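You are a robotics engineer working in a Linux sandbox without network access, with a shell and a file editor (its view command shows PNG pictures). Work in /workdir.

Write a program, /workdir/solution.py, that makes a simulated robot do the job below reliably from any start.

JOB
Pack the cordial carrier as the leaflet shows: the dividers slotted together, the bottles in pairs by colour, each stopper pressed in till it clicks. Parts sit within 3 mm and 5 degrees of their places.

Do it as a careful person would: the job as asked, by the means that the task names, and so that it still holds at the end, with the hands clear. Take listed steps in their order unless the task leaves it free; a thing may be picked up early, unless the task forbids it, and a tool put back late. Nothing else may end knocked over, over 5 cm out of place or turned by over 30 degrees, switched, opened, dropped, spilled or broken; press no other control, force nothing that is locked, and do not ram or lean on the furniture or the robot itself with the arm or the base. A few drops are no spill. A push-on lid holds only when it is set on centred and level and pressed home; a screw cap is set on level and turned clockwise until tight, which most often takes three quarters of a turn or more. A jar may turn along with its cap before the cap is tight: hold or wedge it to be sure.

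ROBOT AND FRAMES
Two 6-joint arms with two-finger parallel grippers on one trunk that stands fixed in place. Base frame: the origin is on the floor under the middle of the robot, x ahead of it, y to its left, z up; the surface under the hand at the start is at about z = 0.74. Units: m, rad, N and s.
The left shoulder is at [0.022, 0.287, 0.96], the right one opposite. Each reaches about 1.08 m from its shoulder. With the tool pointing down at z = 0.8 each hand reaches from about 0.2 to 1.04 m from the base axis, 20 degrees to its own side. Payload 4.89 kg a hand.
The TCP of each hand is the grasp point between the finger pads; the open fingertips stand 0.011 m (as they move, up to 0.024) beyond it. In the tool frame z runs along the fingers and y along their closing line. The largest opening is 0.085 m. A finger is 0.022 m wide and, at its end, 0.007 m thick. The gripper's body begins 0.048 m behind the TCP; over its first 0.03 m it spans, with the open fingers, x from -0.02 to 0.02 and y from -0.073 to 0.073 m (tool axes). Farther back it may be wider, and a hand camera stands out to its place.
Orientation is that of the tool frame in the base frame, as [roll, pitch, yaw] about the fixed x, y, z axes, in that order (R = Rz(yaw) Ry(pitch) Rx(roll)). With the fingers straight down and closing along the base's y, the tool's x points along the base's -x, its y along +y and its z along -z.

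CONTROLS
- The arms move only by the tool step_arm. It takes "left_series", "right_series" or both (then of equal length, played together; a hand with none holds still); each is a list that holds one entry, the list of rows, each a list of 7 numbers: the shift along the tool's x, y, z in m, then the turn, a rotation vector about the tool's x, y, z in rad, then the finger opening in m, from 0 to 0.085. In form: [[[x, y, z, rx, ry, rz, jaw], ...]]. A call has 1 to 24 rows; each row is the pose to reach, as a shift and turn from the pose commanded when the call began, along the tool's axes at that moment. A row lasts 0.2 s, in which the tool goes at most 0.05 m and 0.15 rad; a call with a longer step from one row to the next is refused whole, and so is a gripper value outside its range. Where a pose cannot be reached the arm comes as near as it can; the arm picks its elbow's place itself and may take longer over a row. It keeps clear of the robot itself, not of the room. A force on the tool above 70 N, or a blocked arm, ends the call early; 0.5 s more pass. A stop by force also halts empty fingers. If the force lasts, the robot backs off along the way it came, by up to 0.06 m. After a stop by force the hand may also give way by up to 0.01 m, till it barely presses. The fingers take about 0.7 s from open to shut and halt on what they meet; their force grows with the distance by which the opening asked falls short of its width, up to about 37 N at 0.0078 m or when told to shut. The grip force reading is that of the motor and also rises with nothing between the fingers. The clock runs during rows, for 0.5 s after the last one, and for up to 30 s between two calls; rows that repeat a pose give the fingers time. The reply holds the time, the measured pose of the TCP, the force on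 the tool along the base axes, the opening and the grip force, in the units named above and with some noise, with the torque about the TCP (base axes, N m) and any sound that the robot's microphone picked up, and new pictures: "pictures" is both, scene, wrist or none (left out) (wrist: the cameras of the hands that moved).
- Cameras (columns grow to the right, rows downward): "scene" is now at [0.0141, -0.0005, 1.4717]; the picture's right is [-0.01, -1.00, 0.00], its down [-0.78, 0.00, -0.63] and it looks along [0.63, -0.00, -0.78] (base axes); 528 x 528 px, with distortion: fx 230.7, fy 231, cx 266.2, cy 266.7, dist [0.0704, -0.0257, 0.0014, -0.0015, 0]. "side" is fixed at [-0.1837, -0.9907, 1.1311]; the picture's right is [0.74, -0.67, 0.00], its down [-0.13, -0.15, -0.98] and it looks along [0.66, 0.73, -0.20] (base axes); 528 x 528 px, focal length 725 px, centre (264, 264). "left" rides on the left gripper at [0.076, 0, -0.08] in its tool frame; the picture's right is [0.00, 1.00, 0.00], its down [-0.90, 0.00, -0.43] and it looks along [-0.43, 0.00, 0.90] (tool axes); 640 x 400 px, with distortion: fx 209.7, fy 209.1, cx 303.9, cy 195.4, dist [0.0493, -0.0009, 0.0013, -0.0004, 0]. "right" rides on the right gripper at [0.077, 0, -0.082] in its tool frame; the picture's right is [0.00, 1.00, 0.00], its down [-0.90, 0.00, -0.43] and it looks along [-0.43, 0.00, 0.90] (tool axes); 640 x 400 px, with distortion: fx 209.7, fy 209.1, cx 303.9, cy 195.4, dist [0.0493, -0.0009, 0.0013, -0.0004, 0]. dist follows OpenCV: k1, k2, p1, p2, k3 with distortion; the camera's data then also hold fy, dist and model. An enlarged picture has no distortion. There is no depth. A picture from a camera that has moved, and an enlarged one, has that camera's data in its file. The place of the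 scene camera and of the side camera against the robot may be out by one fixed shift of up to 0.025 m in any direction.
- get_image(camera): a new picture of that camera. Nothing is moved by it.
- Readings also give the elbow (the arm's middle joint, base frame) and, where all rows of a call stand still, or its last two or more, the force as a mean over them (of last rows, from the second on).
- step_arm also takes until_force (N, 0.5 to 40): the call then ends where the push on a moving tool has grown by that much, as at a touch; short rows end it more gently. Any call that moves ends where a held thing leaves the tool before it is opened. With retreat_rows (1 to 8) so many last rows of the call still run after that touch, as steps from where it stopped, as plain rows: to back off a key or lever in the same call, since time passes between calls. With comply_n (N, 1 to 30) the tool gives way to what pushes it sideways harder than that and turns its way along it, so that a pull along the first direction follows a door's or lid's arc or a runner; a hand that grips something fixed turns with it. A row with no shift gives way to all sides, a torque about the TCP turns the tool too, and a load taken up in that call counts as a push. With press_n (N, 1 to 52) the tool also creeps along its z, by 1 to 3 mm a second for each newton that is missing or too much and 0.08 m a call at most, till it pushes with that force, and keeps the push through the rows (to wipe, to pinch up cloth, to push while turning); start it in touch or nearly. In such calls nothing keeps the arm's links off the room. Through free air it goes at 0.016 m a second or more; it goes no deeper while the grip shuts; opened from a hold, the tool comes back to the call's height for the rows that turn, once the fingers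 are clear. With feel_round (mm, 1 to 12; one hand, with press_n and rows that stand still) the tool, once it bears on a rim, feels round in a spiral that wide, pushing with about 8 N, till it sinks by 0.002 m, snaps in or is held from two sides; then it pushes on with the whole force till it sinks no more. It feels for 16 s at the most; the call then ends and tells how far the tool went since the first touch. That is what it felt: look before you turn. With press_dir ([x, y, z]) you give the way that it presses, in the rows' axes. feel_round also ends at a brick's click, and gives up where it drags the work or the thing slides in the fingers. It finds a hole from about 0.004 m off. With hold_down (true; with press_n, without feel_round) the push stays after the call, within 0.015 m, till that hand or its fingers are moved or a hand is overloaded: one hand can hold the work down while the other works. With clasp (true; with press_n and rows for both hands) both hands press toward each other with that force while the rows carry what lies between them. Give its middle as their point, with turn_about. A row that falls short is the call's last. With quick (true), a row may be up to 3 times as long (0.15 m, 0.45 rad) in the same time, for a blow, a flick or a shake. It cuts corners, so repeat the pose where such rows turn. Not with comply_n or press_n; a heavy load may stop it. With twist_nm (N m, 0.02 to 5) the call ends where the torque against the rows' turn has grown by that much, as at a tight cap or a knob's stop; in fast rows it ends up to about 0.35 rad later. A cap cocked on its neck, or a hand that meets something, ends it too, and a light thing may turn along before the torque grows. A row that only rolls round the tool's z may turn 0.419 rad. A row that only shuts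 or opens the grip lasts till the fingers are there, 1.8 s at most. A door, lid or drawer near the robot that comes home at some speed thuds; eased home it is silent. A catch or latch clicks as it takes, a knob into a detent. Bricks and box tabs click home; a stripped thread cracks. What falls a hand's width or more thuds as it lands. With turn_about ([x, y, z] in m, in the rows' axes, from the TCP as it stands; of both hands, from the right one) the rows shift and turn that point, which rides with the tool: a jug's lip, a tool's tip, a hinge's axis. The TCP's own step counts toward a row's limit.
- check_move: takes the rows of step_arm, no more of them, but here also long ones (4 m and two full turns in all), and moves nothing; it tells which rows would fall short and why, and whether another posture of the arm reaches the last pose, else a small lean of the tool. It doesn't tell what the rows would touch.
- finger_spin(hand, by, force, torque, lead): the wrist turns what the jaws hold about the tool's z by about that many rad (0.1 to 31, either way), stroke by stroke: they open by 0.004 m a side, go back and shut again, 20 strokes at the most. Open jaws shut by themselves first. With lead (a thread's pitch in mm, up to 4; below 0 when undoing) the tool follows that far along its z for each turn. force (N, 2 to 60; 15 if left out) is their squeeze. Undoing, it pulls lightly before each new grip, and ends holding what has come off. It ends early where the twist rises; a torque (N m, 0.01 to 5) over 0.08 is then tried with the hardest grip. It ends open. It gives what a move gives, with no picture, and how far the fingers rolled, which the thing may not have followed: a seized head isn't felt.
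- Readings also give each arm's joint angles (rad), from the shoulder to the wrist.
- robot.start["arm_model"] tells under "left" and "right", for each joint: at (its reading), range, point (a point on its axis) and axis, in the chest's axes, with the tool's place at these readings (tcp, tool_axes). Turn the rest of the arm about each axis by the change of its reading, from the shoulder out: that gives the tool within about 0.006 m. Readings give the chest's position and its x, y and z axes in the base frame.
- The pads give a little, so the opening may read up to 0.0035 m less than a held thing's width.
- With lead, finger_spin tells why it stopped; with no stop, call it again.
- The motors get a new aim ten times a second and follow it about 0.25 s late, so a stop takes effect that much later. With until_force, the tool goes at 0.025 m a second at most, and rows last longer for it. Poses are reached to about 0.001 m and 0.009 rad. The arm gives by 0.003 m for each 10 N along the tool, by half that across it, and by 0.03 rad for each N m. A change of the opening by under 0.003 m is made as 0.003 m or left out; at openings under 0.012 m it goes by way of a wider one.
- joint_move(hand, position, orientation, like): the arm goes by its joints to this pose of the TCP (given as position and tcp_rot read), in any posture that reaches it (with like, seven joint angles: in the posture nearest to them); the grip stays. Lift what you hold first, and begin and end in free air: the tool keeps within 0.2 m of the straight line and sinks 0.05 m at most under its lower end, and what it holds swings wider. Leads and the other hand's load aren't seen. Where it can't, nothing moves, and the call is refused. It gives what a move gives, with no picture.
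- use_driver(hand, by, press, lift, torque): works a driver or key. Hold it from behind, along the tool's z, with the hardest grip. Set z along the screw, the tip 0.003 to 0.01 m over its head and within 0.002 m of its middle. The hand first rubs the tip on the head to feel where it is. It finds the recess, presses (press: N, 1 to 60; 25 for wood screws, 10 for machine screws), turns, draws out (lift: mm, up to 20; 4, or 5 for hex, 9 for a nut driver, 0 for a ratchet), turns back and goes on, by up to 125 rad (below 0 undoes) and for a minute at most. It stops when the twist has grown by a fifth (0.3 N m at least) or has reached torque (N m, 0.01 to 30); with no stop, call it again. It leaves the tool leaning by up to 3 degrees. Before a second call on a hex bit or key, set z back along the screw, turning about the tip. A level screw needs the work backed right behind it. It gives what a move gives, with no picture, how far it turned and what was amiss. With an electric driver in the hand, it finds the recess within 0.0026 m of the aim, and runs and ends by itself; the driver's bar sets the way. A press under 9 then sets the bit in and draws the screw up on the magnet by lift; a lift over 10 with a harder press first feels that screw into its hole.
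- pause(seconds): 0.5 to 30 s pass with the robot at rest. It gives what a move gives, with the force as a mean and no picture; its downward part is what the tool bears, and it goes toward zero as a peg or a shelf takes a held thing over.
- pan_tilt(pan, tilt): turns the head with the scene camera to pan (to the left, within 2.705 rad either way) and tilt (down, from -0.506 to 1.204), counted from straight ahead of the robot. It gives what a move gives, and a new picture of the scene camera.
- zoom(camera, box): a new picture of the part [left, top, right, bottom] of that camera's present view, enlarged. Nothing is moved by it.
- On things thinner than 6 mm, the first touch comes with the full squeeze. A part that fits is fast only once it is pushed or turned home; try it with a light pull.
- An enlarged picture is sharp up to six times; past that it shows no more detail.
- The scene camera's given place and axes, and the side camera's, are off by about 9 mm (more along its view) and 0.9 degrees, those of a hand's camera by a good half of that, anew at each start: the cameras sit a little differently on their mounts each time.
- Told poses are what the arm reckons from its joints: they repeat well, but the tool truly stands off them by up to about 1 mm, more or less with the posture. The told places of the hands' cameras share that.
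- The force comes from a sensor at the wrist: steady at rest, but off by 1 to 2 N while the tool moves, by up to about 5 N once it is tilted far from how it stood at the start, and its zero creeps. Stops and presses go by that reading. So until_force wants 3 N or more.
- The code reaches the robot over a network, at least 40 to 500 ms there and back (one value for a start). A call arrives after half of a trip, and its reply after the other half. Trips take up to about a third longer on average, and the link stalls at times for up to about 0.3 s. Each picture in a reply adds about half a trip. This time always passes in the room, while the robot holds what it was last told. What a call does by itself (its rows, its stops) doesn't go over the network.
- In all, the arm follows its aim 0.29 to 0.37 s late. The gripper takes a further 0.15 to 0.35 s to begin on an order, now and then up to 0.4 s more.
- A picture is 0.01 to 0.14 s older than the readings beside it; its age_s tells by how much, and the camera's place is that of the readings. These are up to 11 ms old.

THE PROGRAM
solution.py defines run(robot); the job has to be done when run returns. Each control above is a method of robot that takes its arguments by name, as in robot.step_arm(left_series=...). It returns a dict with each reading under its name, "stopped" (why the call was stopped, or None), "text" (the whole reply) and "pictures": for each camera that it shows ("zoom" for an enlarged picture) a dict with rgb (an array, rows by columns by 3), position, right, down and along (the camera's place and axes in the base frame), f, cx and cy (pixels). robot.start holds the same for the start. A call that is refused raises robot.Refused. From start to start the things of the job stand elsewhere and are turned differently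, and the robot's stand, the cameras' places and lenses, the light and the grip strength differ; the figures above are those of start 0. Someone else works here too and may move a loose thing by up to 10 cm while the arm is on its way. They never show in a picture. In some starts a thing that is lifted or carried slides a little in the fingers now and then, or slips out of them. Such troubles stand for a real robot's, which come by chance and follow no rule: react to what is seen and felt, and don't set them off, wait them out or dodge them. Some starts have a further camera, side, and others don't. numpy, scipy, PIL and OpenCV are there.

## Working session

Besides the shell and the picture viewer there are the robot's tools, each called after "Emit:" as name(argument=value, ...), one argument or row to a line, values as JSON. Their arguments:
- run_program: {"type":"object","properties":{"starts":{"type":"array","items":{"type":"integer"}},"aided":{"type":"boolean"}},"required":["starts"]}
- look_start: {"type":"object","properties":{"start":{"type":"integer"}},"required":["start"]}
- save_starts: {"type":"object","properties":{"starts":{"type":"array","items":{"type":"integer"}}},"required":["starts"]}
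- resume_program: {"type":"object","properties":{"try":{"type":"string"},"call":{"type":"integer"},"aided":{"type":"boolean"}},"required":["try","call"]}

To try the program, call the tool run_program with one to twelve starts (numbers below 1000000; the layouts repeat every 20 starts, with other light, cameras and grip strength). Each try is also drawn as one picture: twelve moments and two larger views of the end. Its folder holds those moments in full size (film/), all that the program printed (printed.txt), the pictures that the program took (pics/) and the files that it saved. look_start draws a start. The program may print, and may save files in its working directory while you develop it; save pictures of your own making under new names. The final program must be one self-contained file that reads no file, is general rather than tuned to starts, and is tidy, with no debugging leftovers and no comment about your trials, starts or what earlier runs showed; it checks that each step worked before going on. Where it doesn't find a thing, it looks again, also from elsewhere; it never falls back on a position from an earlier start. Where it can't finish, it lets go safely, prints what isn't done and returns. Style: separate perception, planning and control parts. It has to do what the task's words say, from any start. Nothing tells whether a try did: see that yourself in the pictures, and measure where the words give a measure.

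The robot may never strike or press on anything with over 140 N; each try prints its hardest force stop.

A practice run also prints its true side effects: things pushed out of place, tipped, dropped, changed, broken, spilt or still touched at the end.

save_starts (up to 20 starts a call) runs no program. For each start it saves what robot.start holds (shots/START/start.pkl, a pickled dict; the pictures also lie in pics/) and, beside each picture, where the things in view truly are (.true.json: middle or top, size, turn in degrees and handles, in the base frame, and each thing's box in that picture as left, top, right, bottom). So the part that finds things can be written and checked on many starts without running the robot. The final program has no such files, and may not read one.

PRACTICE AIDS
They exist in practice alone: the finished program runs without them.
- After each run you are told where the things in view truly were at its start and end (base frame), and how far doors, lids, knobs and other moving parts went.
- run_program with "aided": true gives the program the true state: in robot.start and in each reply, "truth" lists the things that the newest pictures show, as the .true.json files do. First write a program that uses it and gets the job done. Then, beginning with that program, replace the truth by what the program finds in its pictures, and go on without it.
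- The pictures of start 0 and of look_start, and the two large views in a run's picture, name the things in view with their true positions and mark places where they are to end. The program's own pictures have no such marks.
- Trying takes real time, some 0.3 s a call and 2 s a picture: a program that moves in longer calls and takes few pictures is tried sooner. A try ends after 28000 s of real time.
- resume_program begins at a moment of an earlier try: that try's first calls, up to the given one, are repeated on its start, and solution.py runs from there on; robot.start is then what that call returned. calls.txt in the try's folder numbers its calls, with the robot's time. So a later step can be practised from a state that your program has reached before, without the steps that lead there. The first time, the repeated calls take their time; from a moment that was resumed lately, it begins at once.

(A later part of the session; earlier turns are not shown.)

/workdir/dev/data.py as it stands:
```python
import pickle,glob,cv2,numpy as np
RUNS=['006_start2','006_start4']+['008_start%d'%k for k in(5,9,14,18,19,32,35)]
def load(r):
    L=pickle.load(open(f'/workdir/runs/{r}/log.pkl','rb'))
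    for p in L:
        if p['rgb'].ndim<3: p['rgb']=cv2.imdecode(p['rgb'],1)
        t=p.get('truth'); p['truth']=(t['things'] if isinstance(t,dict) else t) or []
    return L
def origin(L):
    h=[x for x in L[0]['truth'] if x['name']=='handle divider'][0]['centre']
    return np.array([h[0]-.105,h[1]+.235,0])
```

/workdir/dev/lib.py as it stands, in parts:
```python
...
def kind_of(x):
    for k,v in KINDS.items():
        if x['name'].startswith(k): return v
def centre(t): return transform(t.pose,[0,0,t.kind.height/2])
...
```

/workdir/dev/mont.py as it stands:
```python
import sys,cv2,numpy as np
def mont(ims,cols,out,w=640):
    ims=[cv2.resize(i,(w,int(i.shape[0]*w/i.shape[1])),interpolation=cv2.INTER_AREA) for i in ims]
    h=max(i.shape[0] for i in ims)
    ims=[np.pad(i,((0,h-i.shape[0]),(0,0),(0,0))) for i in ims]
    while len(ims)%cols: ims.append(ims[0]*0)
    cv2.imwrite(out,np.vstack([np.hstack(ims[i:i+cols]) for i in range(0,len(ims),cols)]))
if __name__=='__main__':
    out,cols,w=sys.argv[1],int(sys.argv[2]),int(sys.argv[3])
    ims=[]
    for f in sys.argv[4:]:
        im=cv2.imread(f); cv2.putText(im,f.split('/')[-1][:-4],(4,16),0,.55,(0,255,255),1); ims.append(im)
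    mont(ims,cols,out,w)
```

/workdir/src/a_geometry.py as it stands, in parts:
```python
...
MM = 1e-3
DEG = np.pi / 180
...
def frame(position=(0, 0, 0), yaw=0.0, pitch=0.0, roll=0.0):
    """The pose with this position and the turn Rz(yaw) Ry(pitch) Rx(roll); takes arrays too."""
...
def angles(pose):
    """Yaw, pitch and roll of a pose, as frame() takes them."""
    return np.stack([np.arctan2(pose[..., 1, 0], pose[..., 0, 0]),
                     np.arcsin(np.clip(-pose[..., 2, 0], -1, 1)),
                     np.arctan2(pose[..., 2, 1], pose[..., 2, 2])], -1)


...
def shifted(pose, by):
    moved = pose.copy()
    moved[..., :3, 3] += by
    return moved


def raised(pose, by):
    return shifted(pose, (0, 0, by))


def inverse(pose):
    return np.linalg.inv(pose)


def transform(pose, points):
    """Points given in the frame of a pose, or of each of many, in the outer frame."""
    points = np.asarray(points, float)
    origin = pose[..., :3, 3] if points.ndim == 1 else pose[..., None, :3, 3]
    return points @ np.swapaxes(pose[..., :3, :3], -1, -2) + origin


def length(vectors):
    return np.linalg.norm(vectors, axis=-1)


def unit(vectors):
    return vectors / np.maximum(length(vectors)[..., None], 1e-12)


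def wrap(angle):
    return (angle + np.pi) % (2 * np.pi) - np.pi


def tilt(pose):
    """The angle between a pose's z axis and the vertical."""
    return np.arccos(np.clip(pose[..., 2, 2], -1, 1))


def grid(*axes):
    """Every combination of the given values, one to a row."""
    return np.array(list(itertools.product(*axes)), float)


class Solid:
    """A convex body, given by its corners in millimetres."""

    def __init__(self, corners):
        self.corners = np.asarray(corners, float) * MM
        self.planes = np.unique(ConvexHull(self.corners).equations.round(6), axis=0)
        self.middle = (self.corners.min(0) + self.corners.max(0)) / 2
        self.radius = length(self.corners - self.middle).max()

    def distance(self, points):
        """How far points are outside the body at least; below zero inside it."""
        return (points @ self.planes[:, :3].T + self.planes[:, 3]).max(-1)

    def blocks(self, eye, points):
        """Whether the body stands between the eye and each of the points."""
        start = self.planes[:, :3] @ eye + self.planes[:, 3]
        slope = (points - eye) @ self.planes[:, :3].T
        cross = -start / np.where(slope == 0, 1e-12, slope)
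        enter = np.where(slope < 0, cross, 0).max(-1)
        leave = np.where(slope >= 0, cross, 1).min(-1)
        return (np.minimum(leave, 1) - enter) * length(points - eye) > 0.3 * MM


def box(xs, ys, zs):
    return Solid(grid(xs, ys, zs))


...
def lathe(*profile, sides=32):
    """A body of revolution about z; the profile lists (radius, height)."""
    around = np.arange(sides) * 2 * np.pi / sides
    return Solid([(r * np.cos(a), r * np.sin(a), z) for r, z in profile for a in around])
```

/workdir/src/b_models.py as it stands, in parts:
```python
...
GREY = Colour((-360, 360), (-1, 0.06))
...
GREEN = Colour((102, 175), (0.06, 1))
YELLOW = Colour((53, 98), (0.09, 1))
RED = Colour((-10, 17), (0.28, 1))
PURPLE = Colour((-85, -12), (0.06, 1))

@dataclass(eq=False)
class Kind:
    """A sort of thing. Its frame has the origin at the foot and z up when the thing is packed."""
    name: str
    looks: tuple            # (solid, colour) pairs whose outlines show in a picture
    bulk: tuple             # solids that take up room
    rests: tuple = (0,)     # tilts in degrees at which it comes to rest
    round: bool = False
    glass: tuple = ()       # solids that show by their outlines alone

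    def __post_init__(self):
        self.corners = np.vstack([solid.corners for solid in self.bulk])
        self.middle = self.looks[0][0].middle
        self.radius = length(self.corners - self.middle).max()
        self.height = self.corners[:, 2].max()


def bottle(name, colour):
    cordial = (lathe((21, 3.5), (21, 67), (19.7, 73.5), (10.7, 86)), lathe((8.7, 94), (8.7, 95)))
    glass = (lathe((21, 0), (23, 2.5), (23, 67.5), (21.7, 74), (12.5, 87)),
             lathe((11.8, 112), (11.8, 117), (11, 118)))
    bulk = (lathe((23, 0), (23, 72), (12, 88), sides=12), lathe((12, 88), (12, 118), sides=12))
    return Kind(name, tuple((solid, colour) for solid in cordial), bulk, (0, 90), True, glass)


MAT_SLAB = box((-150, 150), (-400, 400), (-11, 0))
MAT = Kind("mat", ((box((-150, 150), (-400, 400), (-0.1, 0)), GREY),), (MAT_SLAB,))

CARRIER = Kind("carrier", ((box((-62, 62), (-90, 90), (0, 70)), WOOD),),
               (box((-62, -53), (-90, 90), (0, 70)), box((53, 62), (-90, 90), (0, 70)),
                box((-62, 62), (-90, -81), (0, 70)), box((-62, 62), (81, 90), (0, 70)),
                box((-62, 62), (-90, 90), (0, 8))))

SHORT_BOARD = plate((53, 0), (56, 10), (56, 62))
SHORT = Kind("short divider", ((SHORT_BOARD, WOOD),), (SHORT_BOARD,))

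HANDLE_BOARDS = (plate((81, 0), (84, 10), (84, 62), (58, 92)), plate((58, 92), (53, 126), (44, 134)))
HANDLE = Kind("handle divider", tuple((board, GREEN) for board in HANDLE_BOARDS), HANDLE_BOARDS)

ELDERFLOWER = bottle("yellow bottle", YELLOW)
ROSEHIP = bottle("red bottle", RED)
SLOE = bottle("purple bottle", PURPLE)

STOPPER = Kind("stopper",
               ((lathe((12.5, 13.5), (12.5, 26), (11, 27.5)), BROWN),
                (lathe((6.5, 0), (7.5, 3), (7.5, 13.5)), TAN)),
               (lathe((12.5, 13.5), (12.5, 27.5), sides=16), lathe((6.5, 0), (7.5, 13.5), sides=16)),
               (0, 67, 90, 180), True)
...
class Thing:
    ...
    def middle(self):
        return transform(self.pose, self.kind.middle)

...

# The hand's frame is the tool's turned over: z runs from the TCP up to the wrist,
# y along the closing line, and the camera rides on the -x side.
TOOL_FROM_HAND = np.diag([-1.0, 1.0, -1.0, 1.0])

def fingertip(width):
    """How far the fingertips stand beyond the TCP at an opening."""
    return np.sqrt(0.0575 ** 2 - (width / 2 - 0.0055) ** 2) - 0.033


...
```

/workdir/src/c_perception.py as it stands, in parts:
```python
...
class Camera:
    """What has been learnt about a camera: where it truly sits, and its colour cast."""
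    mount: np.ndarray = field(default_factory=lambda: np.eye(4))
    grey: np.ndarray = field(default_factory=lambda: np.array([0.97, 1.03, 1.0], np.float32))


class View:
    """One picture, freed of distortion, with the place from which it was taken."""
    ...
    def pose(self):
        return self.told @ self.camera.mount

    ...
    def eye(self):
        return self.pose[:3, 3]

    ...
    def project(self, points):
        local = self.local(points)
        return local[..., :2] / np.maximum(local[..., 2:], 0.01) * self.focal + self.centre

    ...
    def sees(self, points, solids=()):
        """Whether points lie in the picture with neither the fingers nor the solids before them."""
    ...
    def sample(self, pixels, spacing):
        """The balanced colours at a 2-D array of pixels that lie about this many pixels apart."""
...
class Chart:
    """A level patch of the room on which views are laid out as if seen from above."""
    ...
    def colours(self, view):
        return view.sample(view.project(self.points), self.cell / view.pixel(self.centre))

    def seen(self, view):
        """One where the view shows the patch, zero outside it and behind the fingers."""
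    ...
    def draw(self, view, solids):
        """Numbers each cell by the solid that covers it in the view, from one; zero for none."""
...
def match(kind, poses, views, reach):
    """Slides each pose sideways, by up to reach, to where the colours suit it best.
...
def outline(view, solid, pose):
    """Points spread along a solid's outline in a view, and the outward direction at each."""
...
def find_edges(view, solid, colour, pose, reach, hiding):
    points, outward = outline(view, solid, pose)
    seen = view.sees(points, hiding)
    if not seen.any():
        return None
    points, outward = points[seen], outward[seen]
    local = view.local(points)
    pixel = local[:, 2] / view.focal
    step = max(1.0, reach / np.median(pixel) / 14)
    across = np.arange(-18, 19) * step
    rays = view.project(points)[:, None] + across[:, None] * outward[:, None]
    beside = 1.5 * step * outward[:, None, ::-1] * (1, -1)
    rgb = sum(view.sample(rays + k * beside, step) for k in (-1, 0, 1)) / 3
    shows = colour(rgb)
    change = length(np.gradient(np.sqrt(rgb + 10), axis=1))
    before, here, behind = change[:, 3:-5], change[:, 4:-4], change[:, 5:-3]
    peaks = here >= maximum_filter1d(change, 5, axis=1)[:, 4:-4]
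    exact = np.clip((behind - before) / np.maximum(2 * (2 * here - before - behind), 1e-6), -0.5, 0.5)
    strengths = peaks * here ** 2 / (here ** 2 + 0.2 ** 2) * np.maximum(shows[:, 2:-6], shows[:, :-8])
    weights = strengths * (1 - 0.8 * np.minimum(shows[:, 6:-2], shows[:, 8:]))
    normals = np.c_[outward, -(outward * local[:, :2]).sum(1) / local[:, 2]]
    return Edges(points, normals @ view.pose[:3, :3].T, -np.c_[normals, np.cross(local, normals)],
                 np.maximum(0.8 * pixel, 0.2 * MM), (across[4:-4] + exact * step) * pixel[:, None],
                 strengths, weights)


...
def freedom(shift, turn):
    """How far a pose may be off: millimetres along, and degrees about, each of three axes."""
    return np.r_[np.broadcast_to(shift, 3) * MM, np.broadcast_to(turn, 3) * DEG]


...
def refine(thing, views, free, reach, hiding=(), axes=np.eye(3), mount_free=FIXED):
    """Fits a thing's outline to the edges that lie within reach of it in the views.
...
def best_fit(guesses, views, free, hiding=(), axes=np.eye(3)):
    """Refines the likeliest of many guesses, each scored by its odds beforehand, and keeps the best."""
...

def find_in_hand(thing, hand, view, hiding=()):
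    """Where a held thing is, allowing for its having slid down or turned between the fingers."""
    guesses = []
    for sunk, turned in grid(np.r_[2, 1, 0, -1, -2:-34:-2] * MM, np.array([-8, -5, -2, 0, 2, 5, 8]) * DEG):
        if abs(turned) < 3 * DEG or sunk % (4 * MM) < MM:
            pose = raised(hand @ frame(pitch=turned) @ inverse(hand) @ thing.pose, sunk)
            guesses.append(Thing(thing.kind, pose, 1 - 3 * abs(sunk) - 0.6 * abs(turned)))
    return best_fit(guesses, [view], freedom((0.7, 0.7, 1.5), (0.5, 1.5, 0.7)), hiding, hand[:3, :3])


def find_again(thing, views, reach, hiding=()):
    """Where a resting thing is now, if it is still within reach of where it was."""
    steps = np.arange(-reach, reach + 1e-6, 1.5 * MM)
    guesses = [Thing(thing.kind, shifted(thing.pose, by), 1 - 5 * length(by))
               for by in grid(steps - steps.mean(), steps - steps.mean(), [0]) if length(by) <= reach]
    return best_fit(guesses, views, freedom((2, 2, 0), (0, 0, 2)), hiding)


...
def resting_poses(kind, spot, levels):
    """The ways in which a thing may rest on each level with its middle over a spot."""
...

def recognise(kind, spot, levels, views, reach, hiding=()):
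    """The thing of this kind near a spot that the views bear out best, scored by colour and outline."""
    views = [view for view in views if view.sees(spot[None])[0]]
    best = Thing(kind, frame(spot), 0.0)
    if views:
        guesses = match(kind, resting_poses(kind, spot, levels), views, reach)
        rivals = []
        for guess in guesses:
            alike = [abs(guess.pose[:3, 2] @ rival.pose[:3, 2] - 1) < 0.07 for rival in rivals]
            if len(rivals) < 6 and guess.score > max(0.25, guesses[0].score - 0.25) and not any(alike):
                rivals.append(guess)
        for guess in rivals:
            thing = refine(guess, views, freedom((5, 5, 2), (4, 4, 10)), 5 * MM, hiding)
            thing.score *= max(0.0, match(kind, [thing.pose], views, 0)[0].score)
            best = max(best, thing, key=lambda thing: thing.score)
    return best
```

View /workdir/pics/a.png

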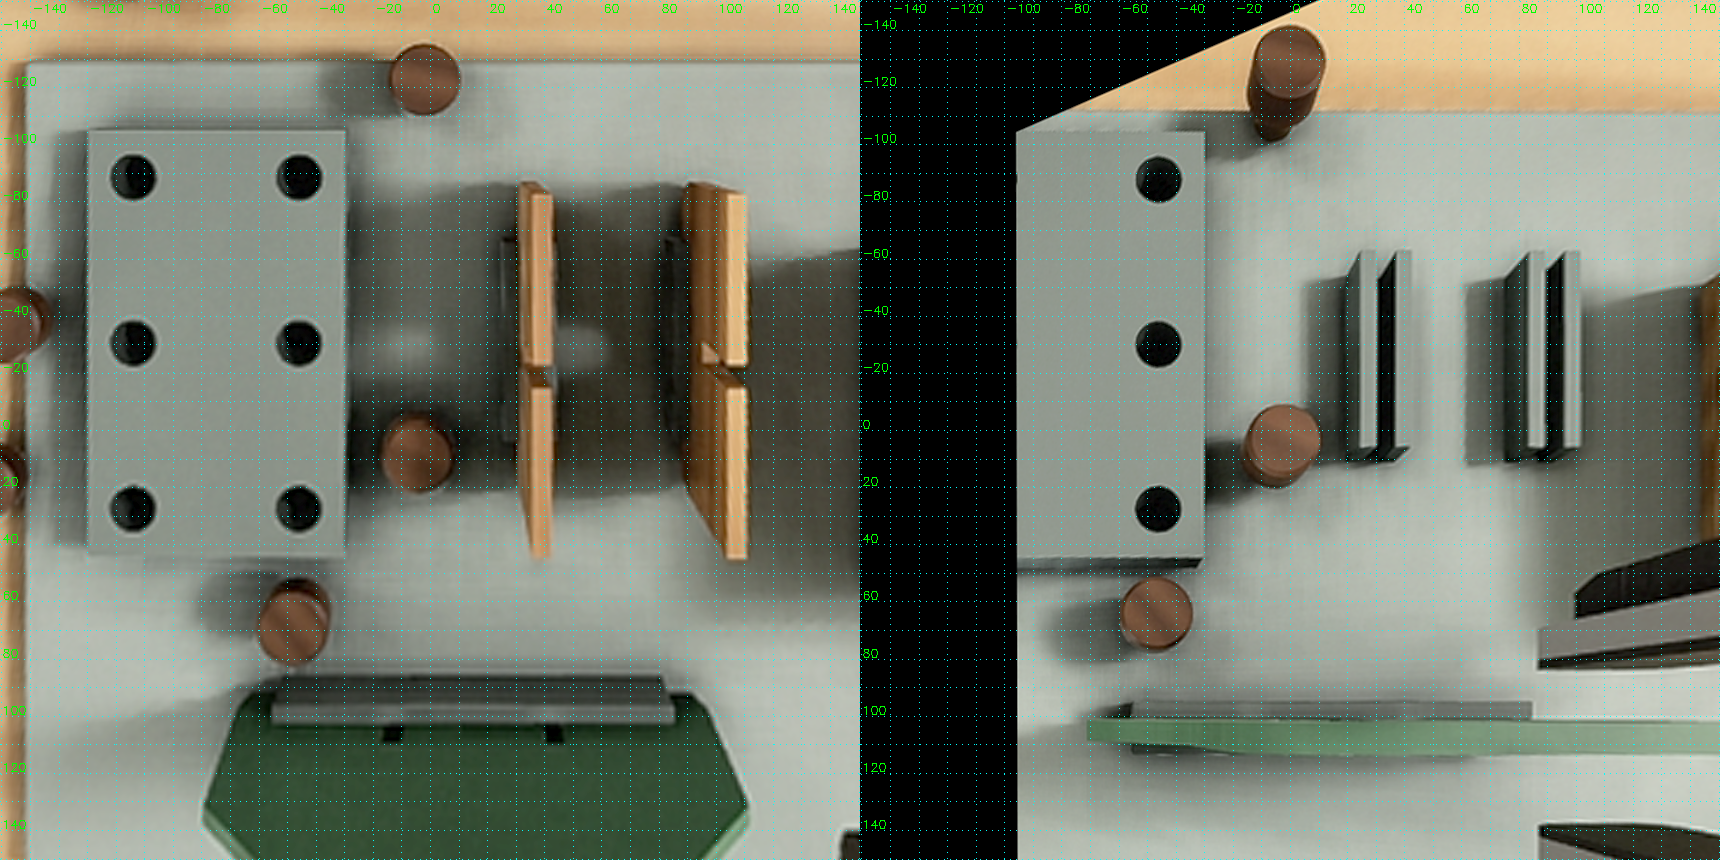

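```bash
cd /workdir && python - <<'E'
s=open('src/a_geometry.py').read()
s=s.replace('''        self.planes = np.unique(ConvexHull(self.corners).equations.round(6), axis=0)
''','''        bevels = np.c_[COMPASS, -(self.corners @ COMPASS.T).max(0)]
        self.planes = np.unique(np.r_[ConvexHull(self.corners).equations, bevels].round(6), axis=0)
''').replace('''class Solid:''','''COMPASS = unit(np.delete(grid(*[(-1, 0, 1)] * 3), 13, 0))


class Solid:''')
s=s.replace('''def grid(*axes):''','''def levelled(pose):
    """The pose turned about its own z till its y axis is level."""
    return frame(pose[:3, 3], np.arctan2(pose[1, 2], pose[0, 2]), tilt(pose))


def grid(*axes):''')
open('src/a_geometry.py','w').write(s)

s=open('src/b_models.py').read()
s=s.replace('''MAT_SLAB = box((-150, 150), (-400, 400), (-11, 0))
MAT = Kind("mat", ((box((-150, 150), (-400, 400), (-0.1, 0)), GREY),), (MAT_SLAB,))
''','''MAT_THICKNESS = 11 * MM
MAT_SLAB = box((-150, 150), (-400, 400), (-11, 0))
RACK = box((-125, 25), (-370, -280), (0, 18))
STANDS = (box((-85, -15), (-164, -146), (0, 15)), box((-85, -15), (-224, -206), (0, 15)),
          box((76, 94), (-305, -165), (0, 20)))
TABLE = box((-900, 900), (-1200, 1200), (-200, -11))
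LEAFLET = Solid([(x, y, z) for y in (-280, 220) for x, z in ((180, -11), (260, 330), (450, 330), (450, -11))])
MAT = Kind("mat", ((MAT_SLAB, GREY),), (MAT_SLAB, RACK, *STANDS))
''')
s=s.replace("lathe((6.5, 0), (7.5, 3), (7.5, 13.5))","lathe((5.9, 0), (7.2, 1.5), (7.2, 13.5))").replace("lathe((6.5, 0), (7.5, 13.5), sides=16)","lathe((7.2, 0), (7.2, 13.5), sides=16)")
s=s.replace('''SLOE = bottle("purple bottle", PURPLE)
''','''SLOE = bottle("purple bottle", PURPLE)
BOTTLES = (ELDERFLOWER, ROSEHIP, SLOE)
''')
s=s.replace('''# The hand's frame is''','''@dataclass(eq=False)
class Seat:
    """A place in the carrier that the leaflet gives to a thing."""
    name: str
    kind: Kind
    pose: np.ndarray                # in the carrier's frame, or in that of the thing under it
    depth: float                    # how far the thing is guided on its way down
    standoff: tuple = (0, 0, 0)     # shift that keeps it clear of its neighbours till then
    under: "Seat" = None


def leaflet():
    """The steps of the leaflet in their order, each a list of seats."""
    def at(*position):
        return np.array(position) * MM

    steps = [[Seat(f"{side} short divider", SHORT, frame(at(0, y, 8)), 62 * MM)
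              for side, y in (("left", 28), ("right", -28))],
             [Seat("handle divider", HANDLE, frame(at(0, 0, 8), yaw=90 * DEG), 62 * MM)]]
    for kind, y in zip(BOTTLES, (56, 0, -56)):
        steps.append([Seat(f"{row} {kind.name}", kind, frame(at(x, y, 8)), 62 * MM, at(x / 4, 0, 0))
                      for row, x in (("far", 28), ("near", -28))])
    steps.append([Seat(f"stopper of the {seat.name}", STOPPER, frame(at(0, 0, 104.5)), 13.5 * MM, under=seat)
                  for row in zip(*steps[2:]) for seat in row])
    return steps


class World:
    """What is known of the things on the table."""

    def __init__(self):
        self.mat = self.carrier = None
        self.loose = []         # things that have still to be packed
        self.packed = {}        # for each filled seat, its thing's pose in the carrier's frame
        self.clutter = {}       # for each side, solids round other things on the table

    def place_of(self, seat):
        """The pose that a seat's thing is to have."""
        return self.carrier.pose @ (self.packed[seat.under] if seat.under else np.eye(4)) @ seat.pose

    def thing_in(self, seat):
        return Thing(seat.kind, self.carrier.pose @ self.packed[seat])

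    def things(self, without=None):
        return [self.carrier, *(self.thing_in(seat) for seat in self.packed if seat is not without),
                *(thing for thing in self.loose if thing is not without)]

    def solids(self, without=None):
        """Everything that the hand has to keep clear of."""
        if self.carrier is None:
            return []
        return [*self.mat.solids, (TABLE, self.mat.pose), (LEAFLET, self.mat.pose),
                *((solid, np.eye(4)) for solids in self.clutter.values() for solid in solids),
                *(solid for thing in self.things(without) for solid in thing.solids)]

    def screens(self, thing, without=None):
        """The solids near a thing that may hide part of it."""
        near = [other for other in self.things(without)
                if 1 * MM < length(other.middle - thing.middle) < 0.16 and other is not thing]
        return [(solid, other.pose) for other in near
                for solid in (other.kind.bulk[:1] if other.kind.glass else other.kind.bulk)]

    def levels(self, spot):
        """The heights of the surfaces on which a thing at this spot may rest."""
        x, y, _ = transform(inverse(self.mat.pose), spot)
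        inside = -MAT_SLAB.distance(np.array([x, y, -0.0])), -RACK.distance(np.array([x, y, 9 * MM]))
        beyond = max(abs(x) - MAT_SLAB.corners[-1, 0], abs(y) - MAT_SLAB.corners[-1, 1])
        heights = [0.0] * int(beyond < 12 * MM) + [-MAT_THICKNESS] * int(beyond > -6 * MM)
        heights += [RACK.corners[-1, 2]] * int(inside[1] > 0)
        return self.mat.pose[2, 3] + np.array(heights)


# The hand's frame is''')
s=s.replace('''        inside = -MAT_SLAB.distance(np.array([x, y, -0.0])), -RACK.distance(np.array([x, y, 9 * MM]))
''','').replace("int(inside[1] > 0)","int(RACK.distance(np.array([x, y, 9 * MM])) < 0)")
open('src/b_models.py','w').write(s)

s=open('src/c_perception.py').read()
i=s.index('def recognise(')
s=s[:i]+'''def come_to_rest(thing, views, hiding=()):
    """Fits a thing once more, bolt upright if it is nearly so, else with its y axis level."""
    lean = tilt(thing.pose)
    if 9 * DEG < lean < 171 * DEG:
        return replace(thing, pose=levelled(thing.pose))
    upright = frame(yaw=angles(thing.pose)[0], pitch=np.pi * (lean > np.pi / 2))
    guess = Thing(thing.kind, shifted(upright, thing.middle - transform(upright, thing.kind.middle)))
    return refine(guess, views, freedom((2, 2, 1.5), (0, 0, 2)), 2 * MM, hiding)


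def recognise(kind, spot, levels, views, reach, hiding=()):
    """The thing of this kind near a spot that the views bear out best, scored by colour and outline."""
    views = [view for view in views if view.sees(spot[None])[0]]
    best = Thing(kind, frame(spot), 0.0)
    if not views:
        return best
    guesses = match(kind, resting_poses(kind, spot, levels), views, reach)
    rivals = []
    for guess in guesses:
        same_rest = [rival for rival in rivals if abs(tilt(rival.pose) - tilt(guess.pose)) < DEG]
        twins = [rival for rival in same_rest if guess.pose[:3, 2] @ rival.pose[:3, 2] > np.cos(50 * DEG)
                 and abs(guess.pose[2, 3] - rival.pose[2, 3]) < MM]
        if guess.score > max(0.25, guesses[0].score - 0.3) and len(same_rest) < 4 and not twins:
            rivals.append(guess)
    for guess in rivals:
        thing = refine(guess, views, freedom((5, 5, 2), (4, 4, 10)), 5 * MM, hiding)
        thing = come_to_rest(thing, views, hiding)
        thing.score *= max(0.0, fill(thing, views))
        best = max(best, thing, key=lambda thing: thing.score)
    return best


def fill(thing, views):
    """How well a thing's colour fills its outline and stops there."""
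    return match(thing.kind, [thing.pose], views, 0)[0].score


def search(kind, views, world, centre, reach):
    """Things of a kind that the views suggest around a place, likeliest first."""
    chart = Chart((*centre[:2], world.mat.pose[2, 3] + min(kind.middle[2], 0.04)), reach, 3 * MM)
    known = [solid for thing in world.things() for solid in thing.solids]
    found = []
    for spot in spots(kind.looks[0][1], views, chart, np.clip(kind.radius * 0.7, 0.025, 0.07), known)[:24]:
        levels = world.levels(spot)
        if kind is not SHORT or levels[0] == world.mat.pose[2, 3]:
            found.append(recognise(kind, spot, levels, views, 0.7 * kind.radius))
    return distinct(found, world.things())


def distinct(things, known):
    """The things, likeliest first, without those that would stand inside a likelier or a known one."""
    kept = []
    for thing in sorted(things, key=lambda thing: -thing.score):
        gaps = [solid.distance(transform(inverse(pose), thing.middle))
                for other in [*known, *kept] for solid, pose in other.solids]
        if thing.score > 0 and min(gaps) > 6 * MM:
            kept.append(thing)
    return kept


def find_clutter(views, world, centre, reach):
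    """Low mounds round whatever else shows in bright colours on the table."""
    level = world.mat.pose[2, 3] - MAT_THICKNESS
    chart = Chart((*centre[:2], level + 10 * MM), reach, 4 * MM)
    known = [solid for thing in world.things() for solid in thing.solids]
    votes = np.zeros(chart.shape)
    for view in views:
        rgb = chart.colours(view)
        vivid = (YELLOW(rgb) + GREEN(rgb) + RED(rgb) + PURPLE(rgb)) * (chart.draw(view, known) == 0)
        votes += (vivid - 0.6) * chart.seen(view)
    count, labels = cv2.connectedComponents(cv2.erode((votes > 0).astype(np.uint8), np.ones((5, 5))))
    mounds = []
    for label in range(1, count):
        points = chart.points[labels == label, :2]
        if len(points) > 150:
            rim = points[ConvexHull(points, qhull_options="QJ").vertices]
            rings = [np.c_[rim + shrink * (points.mean(0) - rim), np.full(len(rim), level + height)]
                     for shrink, height in ((0, 0), (0, 15 * MM), (0.4, 65 * MM))]
            mounds.append(Solid(np.vstack(rings) / MM))
    return mounds


def find_mat(views):
    """The mat, wherever it lies on the table before the robot."""
    guesses = [frame((0.72, 0, TABLE_HEIGHT + MAT_THICKNESS), yaw) for yaw in np.arange(-30, 31, 5) * DEG]
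    rough = match(MAT, guesses, views, 0.3)[0]
    return replace(refine(rough, views, freedom((20, 20, 0), (0, 0, 5)), 15 * MM), score=rough.score)


def find_carrier(views, near, reach):
    """The carrier within reach of a pose, however it is turned by up to 45 degrees."""
    rough = match(CARRIER, near @ frame(yaw=np.arange(-42, 43, 7) * DEG), views, reach)[0]
    return replace(refine(rough, views, freedom((10, 10, 0), (0, 0, 5)), 10 * MM), score=rough.score)


def balance(view, mat):
    """Sets the colour cast of a view's camera from the mat."""
    points = transform(mat.pose, grid(np.linspace(-0.13, 0.13, 30), np.linspace(-0.37, 0.37, 60), [0]))
    rgb = view.sample(view.project(points)[None], 1)[0]
    rgb = rgb[(GREY(rgb) > 0.1) & view.sees(points) & (rgb.min(1) > 30) & (rgb.max(1) < 235)]
    if len(rgb) > 100:
        view.camera.grey = view.camera.grey * np.median(rgb / rgb.mean(1, keepdims=True), 0)

'''
s=s.replace('''    grey: np.ndarray = field(default_factory=lambda: np.array([0.97, 1.03, 1.0], np.float32))
''','''    grey: np.ndarray = field(default_factory=lambda: np.array([0.97, 1.03, 1.0], np.float32))
    drift: np.ndarray = field(default_factory=lambda: np.zeros(3))      # of its arm's reckoning
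    grain: float = 0.2 * MM                                             # how exactly it can place an edge
''').replace("return self.told @ self.camera.mount","return shifted(self.told @ self.camera.mount, -self.camera.drift)")
s=s.replace("np.maximum(0.8 * pixel, 0.2 * MM)","np.maximum(0.8 * pixel, view.camera.grain)")
s=s.replace('''def find_again(thing, views, reach, hiding=()):
    """Where a resting thing is now, if it is still within reach of where it was."""
    steps = np.arange(-reach, reach + 1e-6, 1.5 * MM)
    guesses = [Thing(thing.kind, shifted(thing.pose, by), 1 - 5 * length(by))
               for by in grid(steps - steps.mean(), steps - steps.mean(), [0]) if length(by) <= reach]
    return best_fit(guesses, views, freedom((2, 2, 0), (0, 0, 2)), hiding)
''','''def find_again(thing, views, hiding=()):
    """Where a resting thing is now, if it is still within a few millimetres of where it was."""
    steps = np.arange(-3, 4) * 1.5 * MM
    guesses = [Thing(thing.kind, shifted(thing.pose, by), 1 - 5 * length(by))
               for by in grid(steps, steps, [0]) if length(by) < 5 * MM]
    lying = abs(np.sin(tilt(thing.pose))) > 0.1
    return best_fit(guesses, views, freedom((2, 2, 0.4), (lying, lying, 2)), hiding)
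''')
s=s.replace("def find_in_hand(thing, hand, view, hiding=()):","def find_in_hand(thing, hand, views, hiding=()):").replace("best_fit(guesses, [view], freedom((0.7","best_fit(guesses, views, freedom((0.7")
open('src/c_perception.py','w').write(s)
s=open('src/b_models.py').read()
s=s.replace("MAT_THICKNESS = 11 * MM","TABLE_HEIGHT = 0.74\nMAT_THICKNESS = 11 * MM")
open('src/b_models.py','w').write(s)
E
cat > src/d_planning.py <<'E'

# ------------------------------------------------------------------ planning

BACK_OFF = 45 * MM      # distance along the fingers from which a grasp is begun
HOVER = 28 * MM         # height of a carried thing over the first thing that it could meet
LEAST_ROOM = 1.2 * MM
LEAST_SLACK = 7 * MM    # how much of its stretch the arm keeps in hand


class Linkage:
    """The build of one arm, read from its model: where its links lie for a pose of the hand."""

    def __init__(self, model, chest):
        points, tcp = transform(chest, model["point"]), transform(chest, model["tcp"])
        axes = np.array(model["axis"]) @ chest[:3, :3].T
        self.shoulder = np.r_[points[0, :2], points[1, 2]]
        self.stretch = sum(length(np.cross(points[b] - points[a], axes[1])) for a, b in ((1, 3), (3, 4)))
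        self.offset = (points[5] - points[0]) @ axes[1]
        self.wrist = abs((points[6] - points[5]) @ axes[5])
        self.tool = abs((tcp - points[5]) @ axes[6])
        self.spin_limit = model["range"][6][1] - 0.2

    def solve(self, hands):
        """The bearing of the arm, its spare stretch, the spin of its last joint and its wrist's points."""
        up = hands[..., :3, 2]
        wrist = hands[..., :3, 3] + self.tool * up
        out = (wrist - self.shoulder)[..., :2]
        bearing = np.arctan2(out[..., 1], out[..., 0]) - np.arcsin(np.clip(self.offset / length(out), -1, 1))
        across = frame(yaw=bearing)[..., :3, 1]
        ahead = unit(np.cross(across, up))
        knuckle = wrist - self.wrist * ahead
        hub = knuckle - self.offset * across
        spin = np.arctan2(-(ahead * hands[..., :3, 1]).sum(-1), (ahead * hands[..., :3, 0]).sum(-1))
        forearm = hub + 0.12 * unit(self.shoulder + (0, 0, 0.1) - hub)
        slack = self.stretch - length(hub - self.shoulder)
        return bearing, slack, spin, np.stack([wrist, knuckle, hub, forearm], -2)

    def strain(self, hands):
        """How awkward each pose is for the arm; infinite where it cannot be taken."""
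        bearing, slack, spin, _ = self.solve(hands)
        inward = -bearing * np.sign(self.shoulder[1])
        possible = ((slack > LEAST_SLACK - 0.5 * MM) & (slack < 0.55) & (abs(spin) < self.spin_limit)
                    & (inward < 50 * DEG))
        strain = np.maximum(0.035 - slack, 0) / 0.02 + (spin / 2.5) ** 2 + np.maximum(inward - 0.4, 0) * 3
        return np.where(possible, strain, np.inf)

    def coordinates(self, hand):
        """Position, yaw, pitch and roll of a pose, with the yaw counted the way the wrist can turn."""
        yaw, pitch, roll = angles(hand)
        bearing = self.solve(hand)[0]
        return np.r_[hand[:3, 3], bearing + wrap(yaw - bearing), pitch, roll]

    def draw_in(self, hands):
        """The poses, each drawn toward the shoulder as far as it takes to reach it."""
        for _ in range(4):
            bearing, slack, _, _ = self.solve(hands)
            hands = shifted(hands, np.minimum(slack - LEAST_SLACK, 0)[..., None] * frame(yaw=bearing)[..., :3, 0])
        return hands


def hand_balls(opening):
    """Balls (x, y, z, radius) that cover the hand and its camera, in the hand's frame."""
    face, tip = opening / 2 / MM, -fingertip(opening) / MM
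    finger = [(x, face + y, tip + z, 0) for x in (-11, -5.5, 0, 5.5, 11)
              for y, z in ((0, 0), (7, 0), (0, 7), (7.5, 7), (0, 14), (9, 14), (0, 22), (15, 22), (0, 32))]
    finger += [(x, face + 11 + share * (42 - face), tip + 36 + share * (32 - tip), 11 + 9 * share)
               for x in (-4, 4) for share in (0, 0.25, 0.5, 0.75, 1)]
    body = [(0, -20, 68, 22), (0, 20, 68, 22), (0, 0, 105, 42), (0, 0, 140, 42), (0, 0, 180, 48),
            (-80, 0, 100, 27), (-52, 0, 115, 22), *((46, y, z, 19) for y in (-10, 10) for z in (88, 112))]
    return np.vstack([finger, np.array(finger) * (1, -1, 1, 1), body]) * MM


def load_balls(kind, hold):
    """Points all over a held thing, as balls in the hand's frame."""
    spans = zip(kind.corners.min(0), kind.corners.max(0))
    points = grid(*(np.linspace(low, high, 2 + int((high - low) / 0.02)) for low, high in spans))
    points = points[np.min([solid.distance(points) for solid in kind.bulk], 0) < 0.1 * MM]
    points = transform(hold, np.r_[kind.corners, points])
    return np.c_[points, np.zeros(len(points))]


def clearance(centres, radii, solids, limit=0.04):
    """The least gap between each set of balls and the solids, up to a limit."""
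    flat, radii = centres.reshape(-1, 3), np.broadcast_to(radii, centres.shape[:-1]).ravel()
    low, high = flat - (radii + limit)[:, None], flat + (radii + limit)[:, None]
    gaps = np.full(len(flat), limit)
    for solid, pose in solids:
        corners = transform(pose, solid.corners)
        near = np.flatnonzero(low[:, 2] < corners[:, 2].max())
        near = near[((high[near] > corners.min(0)) & (low[near] < corners.max(0))).all(1)]
        gaps[near] = np.minimum(gaps[near], solid.distance(transform(inverse(pose), flat[near])) - radii[near])
    return gaps.reshape(centres.shape[:-1]).min(-1)


def room(linkage, hands, balls, solids, limit=0.04):
    """The least gap between the solids and the hand with its wrist, at each pose."""
    centres = np.concatenate([transform(hands, balls[:, :3]), linkage.solve(hands)[3]], -2)
    return clearance(centres, np.r_[balls[:, 3], 0.065, 0.065, 0.065, 0.055], solids, limit)


def between(start, end):
    """An even number of poses, close together, from one set of coordinates up to another."""
    count = 2 * int(np.ceil(max(length(end[:3] - start[:3]) / 0.032, length(end[3:] - start[3:]) / 0.125)))
    steps = start + np.linspace(0, 1, count + 1)[1:, None] * (end - start)
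    return frame(steps[:, :3], *steps[:, 3:].T)


def plan_route(linkage, start, goal, balls, solids):
    """Up, across and down: the legs of the lowest way with good room, else of the roomiest; or None."""
    first, last = linkage.coordinates(start), linkage.coordinates(goal)
    needed = min(LEAST_ROOM, room(linkage, np.array([start, goal]), balls, solids).min() - MM)
    best, best_room = None, -np.inf
    for height in max(first[2], last[2]) + np.arange(0, 0.24, 0.015):
        corners = [first, np.r_[first[:2], height, first[3:]], np.r_[last[:2], height, last[3:]], last]
        legs = [linkage.draw_in(between(a, b)) for a, b in zip(corners, corners[1:])]
        poses = np.concatenate([start[None], *legs, goal[None]])
        if np.isinf(linkage.strain(poses[1:])).any():
            continue
        gaps = room(linkage, poses, balls, solids)
        crossing = gaps[len(legs[0]):len(legs[0]) + len(legs[1]) + 1].min()
        if gaps.min() >= needed and crossing > best_room + MM:
            best, best_room = [leg for leg in legs if len(leg)], crossing
            if crossing >= HOVER + 5 * MM:
                break
    return best


def plan_views(linkage, target, distance, ray, yaw, pitch):
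    """Poses of the hand from which its camera sees a target along about this ray, best first."""
    yaws, pitches, ahead, aside = DEG * grid(range(-180, 180, 15), range(-32, 25, 8), (3, 10, 17), (-20, -10, 0, 10, 20)).T
    hands = frame(yaw=yaws, pitch=pitches)
    rays = (hands[:, :3, :3] @ unit(np.c_[np.tan(ahead), np.tan(aside), -np.ones_like(ahead)])[..., None])[..., 0]
    hands = shifted(hands, target - distance * rays - transform(hands, HAND_CAMERA))
    cost = (length(rays - unit(np.array(ray, float))) / (5 * DEG) + abs(wrap(yaws - yaw)) / (30 * DEG)
            + (abs(pitches - pitch) + abs(ahead - 10 * DEG) + abs(aside) / 2) / (15 * DEG) + linkage.strain(hands))
    order = np.argsort(cost)[:30]
    return hands[order[np.isfinite(cost[order])]]


@dataclass(eq=False)
class Grasp:
    pose: np.ndarray    # of the hand, in the thing's frame
    width: float
    cost: float


def pinch(height, lean, depth, width, cost=0.0, aside=0):
    """A grasp whose fingertips reach depth past the point at this height on a thing's axis."""
    pose = frame((0, 0, height * MM), pitch=lean * DEG)
    return Grasp(pose @ frame((aside * MM, 0, fingertip(width * MM) - depth * MM)), width * MM, cost)


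def stopper_grasps():
    """Grasps of the head from all leans, the better the more of its side lies on the pads."""
    side = np.outer(np.linspace(14, 26, 13) * MM, (0, 0, 1))
    grasps = []
    for lean, depth, aside in grid(range(-150, 151, 10), (3.5, 6, 9), (-5, 0, 5)):
        grasp = pinch(20, lean, depth, 25, aside=aside)
        x, _, z = transform(inverse(grasp.pose), side).T
        missed = np.sum((abs(x) > 11 * MM) | (z < -fingertip(grasp.width)))
        if missed <= 5:
            grasps.append(replace(grasp, cost=0.15 * missed + 0.08 * abs(aside)))
    return grasps


BOTTLE_GRASPS = ([pinch(115, lean, 18, 23.6) for lean in range(-24, 25, 8)]
                 + [pinch(52, sign * lean, 12, 46, 1) for lean in range(35, 91, 5) for sign in (-1, 1)])
GRASPS = {SHORT: [pinch(52, lean, 11, 6) for lean in range(-20, 21, 10)],
          HANDLE: [pinch(126, lean, 22, 6) for lean in range(-20, 21, 10)],
          STOPPER: stopper_grasps(), **dict.fromkeys(BOTTLES, BOTTLE_GRASPS)}


@dataclass(eq=False)
class Transfer:
    """One arm's way to take a thing from where it rests to a seat or to a spot on the mat."""
    side: str
    thing: Thing
    grasp: Grasp
    opening: float
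    start: np.ndarray   # the thing's pose, turned about its axis to suit the grasp
    goal: np.ndarray
    cost: float
    seat: Seat = None


def turns(kind, pose):
    """The poses with a level y axis in which a thing is the same to look at and to hold."""
    free = kind.round and abs(np.sin(tilt(pose))) < 0.1
    return pose @ frame(yaw=np.arange(0, 360, 15 if free else 180) * DEG)


def backed_off(hands):
    return hands @ frame((0, 0, BACK_OFF))


def hover_shift(seat):
    """From where a thing is to be put to where it is first brought."""
    return np.array([0, 0, HOVER + seat.depth]) + seat.standoff if seat else np.array([0, 0, HOVER])


def lift_height(thing, solids):
    """How far a thing has to rise to be free of what it stands in."""
    points = load_balls(thing.kind, thing.pose)[:, :3]
    rises = np.arange(20, 150, 10) * MM
    gaps = clearance(points + np.outer(rises, (0, 0, 1))[:, None], 0, solids)
    return rises[np.argmax(gaps >= min(4 * MM, gaps.max()))]


def pose_costs(linkage, hands, above, grasps, gap, solids, steepest):
    """What it costs to hold each grasp (rows) in each pose (columns); infinite where it cannot be done."""
    costs = (linkage.strain(hands) + linkage.strain(backed_off(hands)) + linkage.strain(shifted(hands, above))) / 2
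    costs = np.where(tilt(hands) <= steepest, costs + (tilt(hands) / (25 * DEG)) ** 2, np.inf)
    for width in {grasp.width for grasp in grasps}:
        tried = np.isfinite(costs) & np.array([grasp.width == width for grasp in grasps])[:, None]
        if tried.any():
            balls = hand_balls(width + 2 * gap)
            gaps = np.minimum(room(linkage, hands[tried], balls, solids, 8 * MM),
                              room(linkage, hands[tried] @ frame((0, 0, 20 * MM)), balls, solids, 8 * MM))
            costs[tried] += np.where(gaps > LEAST_ROOM, (8 * MM - gaps) / (4 * MM), np.inf)
    return costs


def plan_transfer(linkages, world, thing, goals, seat=None, extra=0.0):
    """The cheapest way to bring a thing to one of the goals, each with its extra cost; or None."""
    kind, solids = thing.kind, world.solids(without=thing)
    starts, lift = turns(kind, thing.pose), np.array([0, 0, lift_height(thing, solids)])
    steepest = (25 if seat else 56) * DEG
    options = []
    for (side, linkage), (gap, gap_cost) in itertools.product(linkages.items(), ((7 * MM, 0), (3.5 * MM, 1.2))):
        grasps = [grasp for grasp in GRASPS[kind] if tilt(goals @ grasp.pose).min() <= steepest]
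        holds = np.array([grasp.pose for grasp in grasps])[:, None]
        taking = pose_costs(linkage, starts @ holds, lift, grasps, gap, solids, 56 * DEG)
        taking += np.array([grasp.cost for grasp in grasps])[:, None]
        for chosen in np.array_split(np.argsort(taking.min(1)), range(8, len(grasps), 8)):
            chosen = chosen[np.isfinite(taking[chosen]).any(1)]
            if not len(chosen):
                break
            putting = extra + pose_costs(linkage, goals @ holds[chosen], hover_shift(seat),
                                         [grasps[g] for g in chosen], gap, solids, steepest)
            spins = [linkage.solve(poses @ holds[chosen])[2] for poses in (starts, goals)]
            costs = (taking[chosen][:, :, None] + putting[:, None] + gap_cost
                     + 0.4 * abs(spins[0][:, :, None] - spins[1][:, None]))
            for g, cost in zip(chosen, costs):
                s, e = np.unravel_index(cost.argmin(), cost.shape)
                if np.isfinite(cost[s, e]):
                    options.append(Transfer(side, thing, grasps[g], grasps[g].width + 2 * gap,
                                            starts[s], goals[e], cost[s, e], seat))
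            if np.isfinite(costs).any():
                break
    for option in sorted(options, key=lambda option: option.cost)[:12]:
        hold = option.grasp.pose
        balls = np.r_[hand_balls(option.grasp.width), load_balls(kind, inverse(hold))]
        if plan_route(linkages[option.side], shifted(option.start @ hold, lift),
                      shifted(option.goal @ hold, hover_shift(seat)), balls, solids) is not None:
            return option
    return None


def free_spots(world, thing, count=7):
    """Open spots on the mat, well apart, with a cost that grows with their distance from the carrier."""
    spots = transform(world.mat.pose, grid(np.arange(-110, 71, 20), np.arange(-340, 341, 20), [0]) * MM)
    others = [solid for solid in world.solids(without=thing) if solid[0] not in (MAT_SLAB, TABLE)]
    gaps = clearance(spots[:, None] + np.outer((5, 30), (0, 0, MM)), 0, others, 0.1)
    costs = (0.1 - gaps) / 0.025 + length(spots - thing.middle) / 0.3 + length(spots - world.carrier.middle) / 0.3
    usable = (gaps > thing.kind.corners[:, 0].max() + 15 * MM) & (length((spots - thing.middle)[:, :2]) > 0.05)
    chosen = []
    for index in np.argsort(costs):
        if usable[index] and len(chosen) < count and all(length(spots[index] - spots[k]) > 0.07 for k in chosen):
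            chosen.append(index)
    return spots[chosen], costs[chosen]


def plan_detour(linkages, world, thing):
    """A way to set a thing down on the mat, nearer to upright or at least easier to take; or None."""
    spots, costs = free_spots(world, thing)
    lean = tilt(thing.pose)
    for rest in (0, 90) if 30 * DEG < lean < 135 * DEG else (90,) if lean > 90 * DEG else (0,):
        poses = frame(yaw=np.arange(0, 360, 15) * DEG, pitch=rest * DEG)
        if rest:
            poses = np.concatenate([poses[::2], poses[::2] @ frame(yaw=np.pi)])
        offsets = transform(poses, thing.kind.middle)
        offsets[:, 2] = transform(poses, thing.kind.corners)[..., 2].min(1)
        if len(spots):
            goals = np.concatenate([shifted(poses, spot - offsets) for spot in spots])
            plan = plan_transfer(linkages, world, thing, goals, extra=np.repeat(costs, len(poses)))
            if plan:
                return plan
    return None


def plan_step(linkages, world, seat):
    """The next transfer toward filling a seat: straight there if any thing allows it; or None."""
    things = [thing for thing in world.loose if thing.kind is seat.kind]
    goals = turns(seat.kind, world.place_of(seat))
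    plans = [plan_transfer(linkages, world, thing, goals, seat) for thing in things]
    if not any(plans) and seat.kind.round:
        plans = [plan_detour(linkages, world, thing) for thing in things]
    return min(filter(None, plans), key=lambda plan: plan.cost, default=None)


def plan_press(linkage, hand, top, solids):
    """A pose, near the hand's, in which the shut fingertips bear on the middle of a stopper's top."""
    yaw = angles(hand)[0]
    yaws, pitches = (grid(range(-90, 91, 15), range(-24, 25, 4)) * DEG).T
    hands = frame(yaw=yaw + yaws, pitch=pitches)
    edges = np.c_[np.clip(pitches / (8 * DEG), -1, 1) * 11 * MM, 0 * pitches, -fingertip(0) + 0 * pitches]
    hands = shifted(hands, top - (hands[:, :3, :3] @ edges[..., None])[..., 0])
    costs = linkage.strain(raised(hands, 25 * MM)) + abs(pitches) / (6 * DEG) + abs(yaws) / (60 * DEG)
    costs[room(linkage, raised(hands, -2 * MM), hand_balls(0), solids) < 3 * MM] = np.inf
    return hands[costs.argmin()] if np.isfinite(costs.min()) else None

E
sed -i 's/^TOOL_FROM_HAND = np.diag(\[-1.0, 1.0, -1.0, 1.0\])/&\nHAND_CAMERA = np.array([-76, 0, 81]) * MM/' src/b_models.py
cat > dev/p1.py <<'E'
from lib import *
import pickle,os
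os.chdir('/workdir'); sys.path.insert(0,'/workdir'); from tt import things
def build(s):
    T=things(s); st=pickle.load(open(f'shots/{s}/start.pkl','rb'))
    h=[x for x in T if x['name']=='handle divider'][0]['centre']; o=np.array([h[0]-.105,h[1]+.235,.751])
    w=World(); w.mat=Thing(MAT,frame(o+[.02,0,0])); w.carrier=Thing(CARRIER,frame(o))
    rng=np.random.default_rng(s)
    for x in T:
        k=kind_of(x)
        if k and k is not CARRIER:
            P=frame(yaw=x['yaw']*DEG,pitch=0)
            if x['tilt']: P=frame(yaw=(np.pi/2 if k.glass else (x['yaw']+(90 if rng.random()<.5 else -90))*DEG),pitch=x['tilt']*DEG)
            P=shifted(P,np.array(x['centre'])-transform(P,[0,0,k.height/2])); w.loose.append(Thing(k,P))
    rim=np.array([[o[0]+.108+.09*np.cos(a),o[1]+.605+.10*np.sin(a)] for a in np.arange(8)*np.pi/4])
    w.clutter={'left':[Solid(np.vstack([np.c_[rim+k*(rim.mean(0)-rim),np.full(8,.74+z)] for k,z in((0,0),(0,.015),(.4,.065))])/MM)]}
    chest=frame(st['chest position'])
    return w,{h:Linkage(st['arm_model'][h],chest) for h in('left','right')}
if __name__=='__main__':
  for s in map(int,sys.argv[1:]):
    w,L=build(s); out=[]; t0=time.time()
    for step in leaflet():
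        for seat in step:
            for k in range(4):
                p=plan_step(L,w,seat)
                if not p: out.append('NONE:'+seat.name); w.packed[seat]=inverse(w.carrier.pose)@w.place_of(seat); break
                a,b=p.start@p.grasp.pose,p.goal@p.grasp.pose; f=lambda a:'%d/%d'%tuple(np.round(angles(a)[:2]/DEG))
                out.append(f"{seat.kind.name[:2]}{p.side[0].upper()}{'' if p.seat else '*'}({f(a)}>{f(b)}{'n' if p.opening-p.grasp.width<.01 else ''} {p.cost:.0f})")
                w.loose.remove(p.thing)
                if p.seat:
                    w.packed[seat]=inverse(w.carrier.pose)@p.goal
                    if seat.kind is STOPPER:
                        q=plan_press(L[p.side],b,transform(p.goal,[0,0,.0275]),w.solids(without=seat)); out[-1]+='p'+('NONE' if q is None else '%d'%np.round(angles(q)[1]/DEG))
                    break
                w.loose.append(Thing(seat.kind,p.goal))
    print(s,w.carrier.pose[:2,3],'%.0fs'%(time.time()-t0),' '.join(out))
E
cd dev && python p1.py 0 1 2 4 11 19
```

```text
0 [ 0.67 -0.05] 14s shR(0/0>0/0 0) shR(0/0>0/0 0) haR(90/0>90/0 1) yeL(27/0>0/0 0) yeL(-15/0>-30/0 0) reL(18/0>0/0 0) reL(26/0>0/0 1) puL(7/0>-30/0 1) puR(27/0>15/0 1) stR(-6/0>15/0 0)p0 stR(-7/0>15/0 0)p0 stR(-80/0>-15/0 1)p0 stR(-30/0>0/0 2)p0 stR(-30/0>0/0 2)p0 stR(-15/0>15/0 1)p0
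1 [ 0.82 -0.05] 10s shR(0/0>0/0 0) shR(0/0>0/0 0) haR(90/0>90/0 2) yeL(19/-8>0/-8 1) yeL(-15/0>-15/0 0) reL(12/-16>0/-16 2) reL(21/-8>0/-8 0) puL(-15/-16>-30/-16 2) puL(28/-8>0/-8 1) stR(-11/-10>15/-10 0)p-8 stR(-9/-10>0/-10 1)p0 stR(-84/0>-15/0 1)p0 stR(-30/0>0/0 2)p0 stR(-15/0>0/0 2)p0 stR*(1/-40>-105/50 13) stL(15/-10>0/-10 1)p-4
2 [ 0.72 -0.05] 11s shR(0/0>0/0 0) shR(0/0>0/0 0) haR(90/0>90/0 1) yeL(6/0>0/0 0) yeL(6/0>-15/0 0) reL(15/0>0/0 0) reL(13/0>0/0 0) puL(-15/-8>-30/-8 1) puL(30/0>0/0 1) stR(-91/0>15/0 1)p0 stR(-15/0>0/0 2)p0 stR(-15/0>0/0 1)p0 stR*(-2/0>30/0 4) stL*(30/50>0/-40 9) stL(-15/0>-30/0 0)p0 NONE:stopper of the near red bottle NONE:stopper of the near purple bottle
4 [ 0.62 -0.1 ] 13s shR(0/0>0/0 0) shR(0/0>0/0 0) haR(90/0>90/0 1) yeL(0/0>0/0 0) yeL(2/0>-30/0 1) reL(15/0>0/0 1) reL(15/0>0/0 1) puR(15/0>0/0 1) puL*(90/0>30/0 3) puL*(30/45>0/-45 9) puR(30/0>15/0 1) stR(-30/0>15/0 0)p0 stR(-26/0>0/0 0)p0 stR(-4/0>0/0 0)p0 stR(-75/0>-15/0 0)p0 stR(-34/0>0/0 1)p0 stR(-85/0>0/0 1)p0
11 [ 0.77 -0.1 ] 12s shR(0/0>0/0 0) shR(0/0>0/0 0) haR(90/0>90/0 1) yeR(28/0>15/0 0) yeL(0/0>-15/0 0) reR(20/0>0/0 1) reL(12/0>0/0 1) puR(0/-8>-15/-8 1) puL(26/-8>0/-8 1) stR(-2/0>30/0 0)p0 stR(-23/0>0/0 1)p0 stR(-4/0>0/0 1)p0 stR(-30/0>0/0 2)p0 stR(-15/0>0/0 2)p0 stR(-15/0>0/0 1)p0
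19 [0.82 0.  ] 12s shR(0/-10>0/-10 0) shR(0/0>0/0 0) haR(90/-10>90/-10 2) yeL(11/-8>15/-8 0) yeL*(90/45>30/-45 11) yeL(0/0>-15/0 0) reL(15/-8>0/-8 1) reL(15/0>0/0 0) puL(-15/-16>-30/-16 1) puL(30/-8>0/-8 0) stR(0/-10>30/-10 1)p-16 stR(-85/-10>0/-10 1)p-4 stR(-7/0>0/0 1)p0 stR(-30/-10>0/-10 3)p0 stR(-15/0>0/0 2)p0 stR(0/0>15/0 1)p0
```

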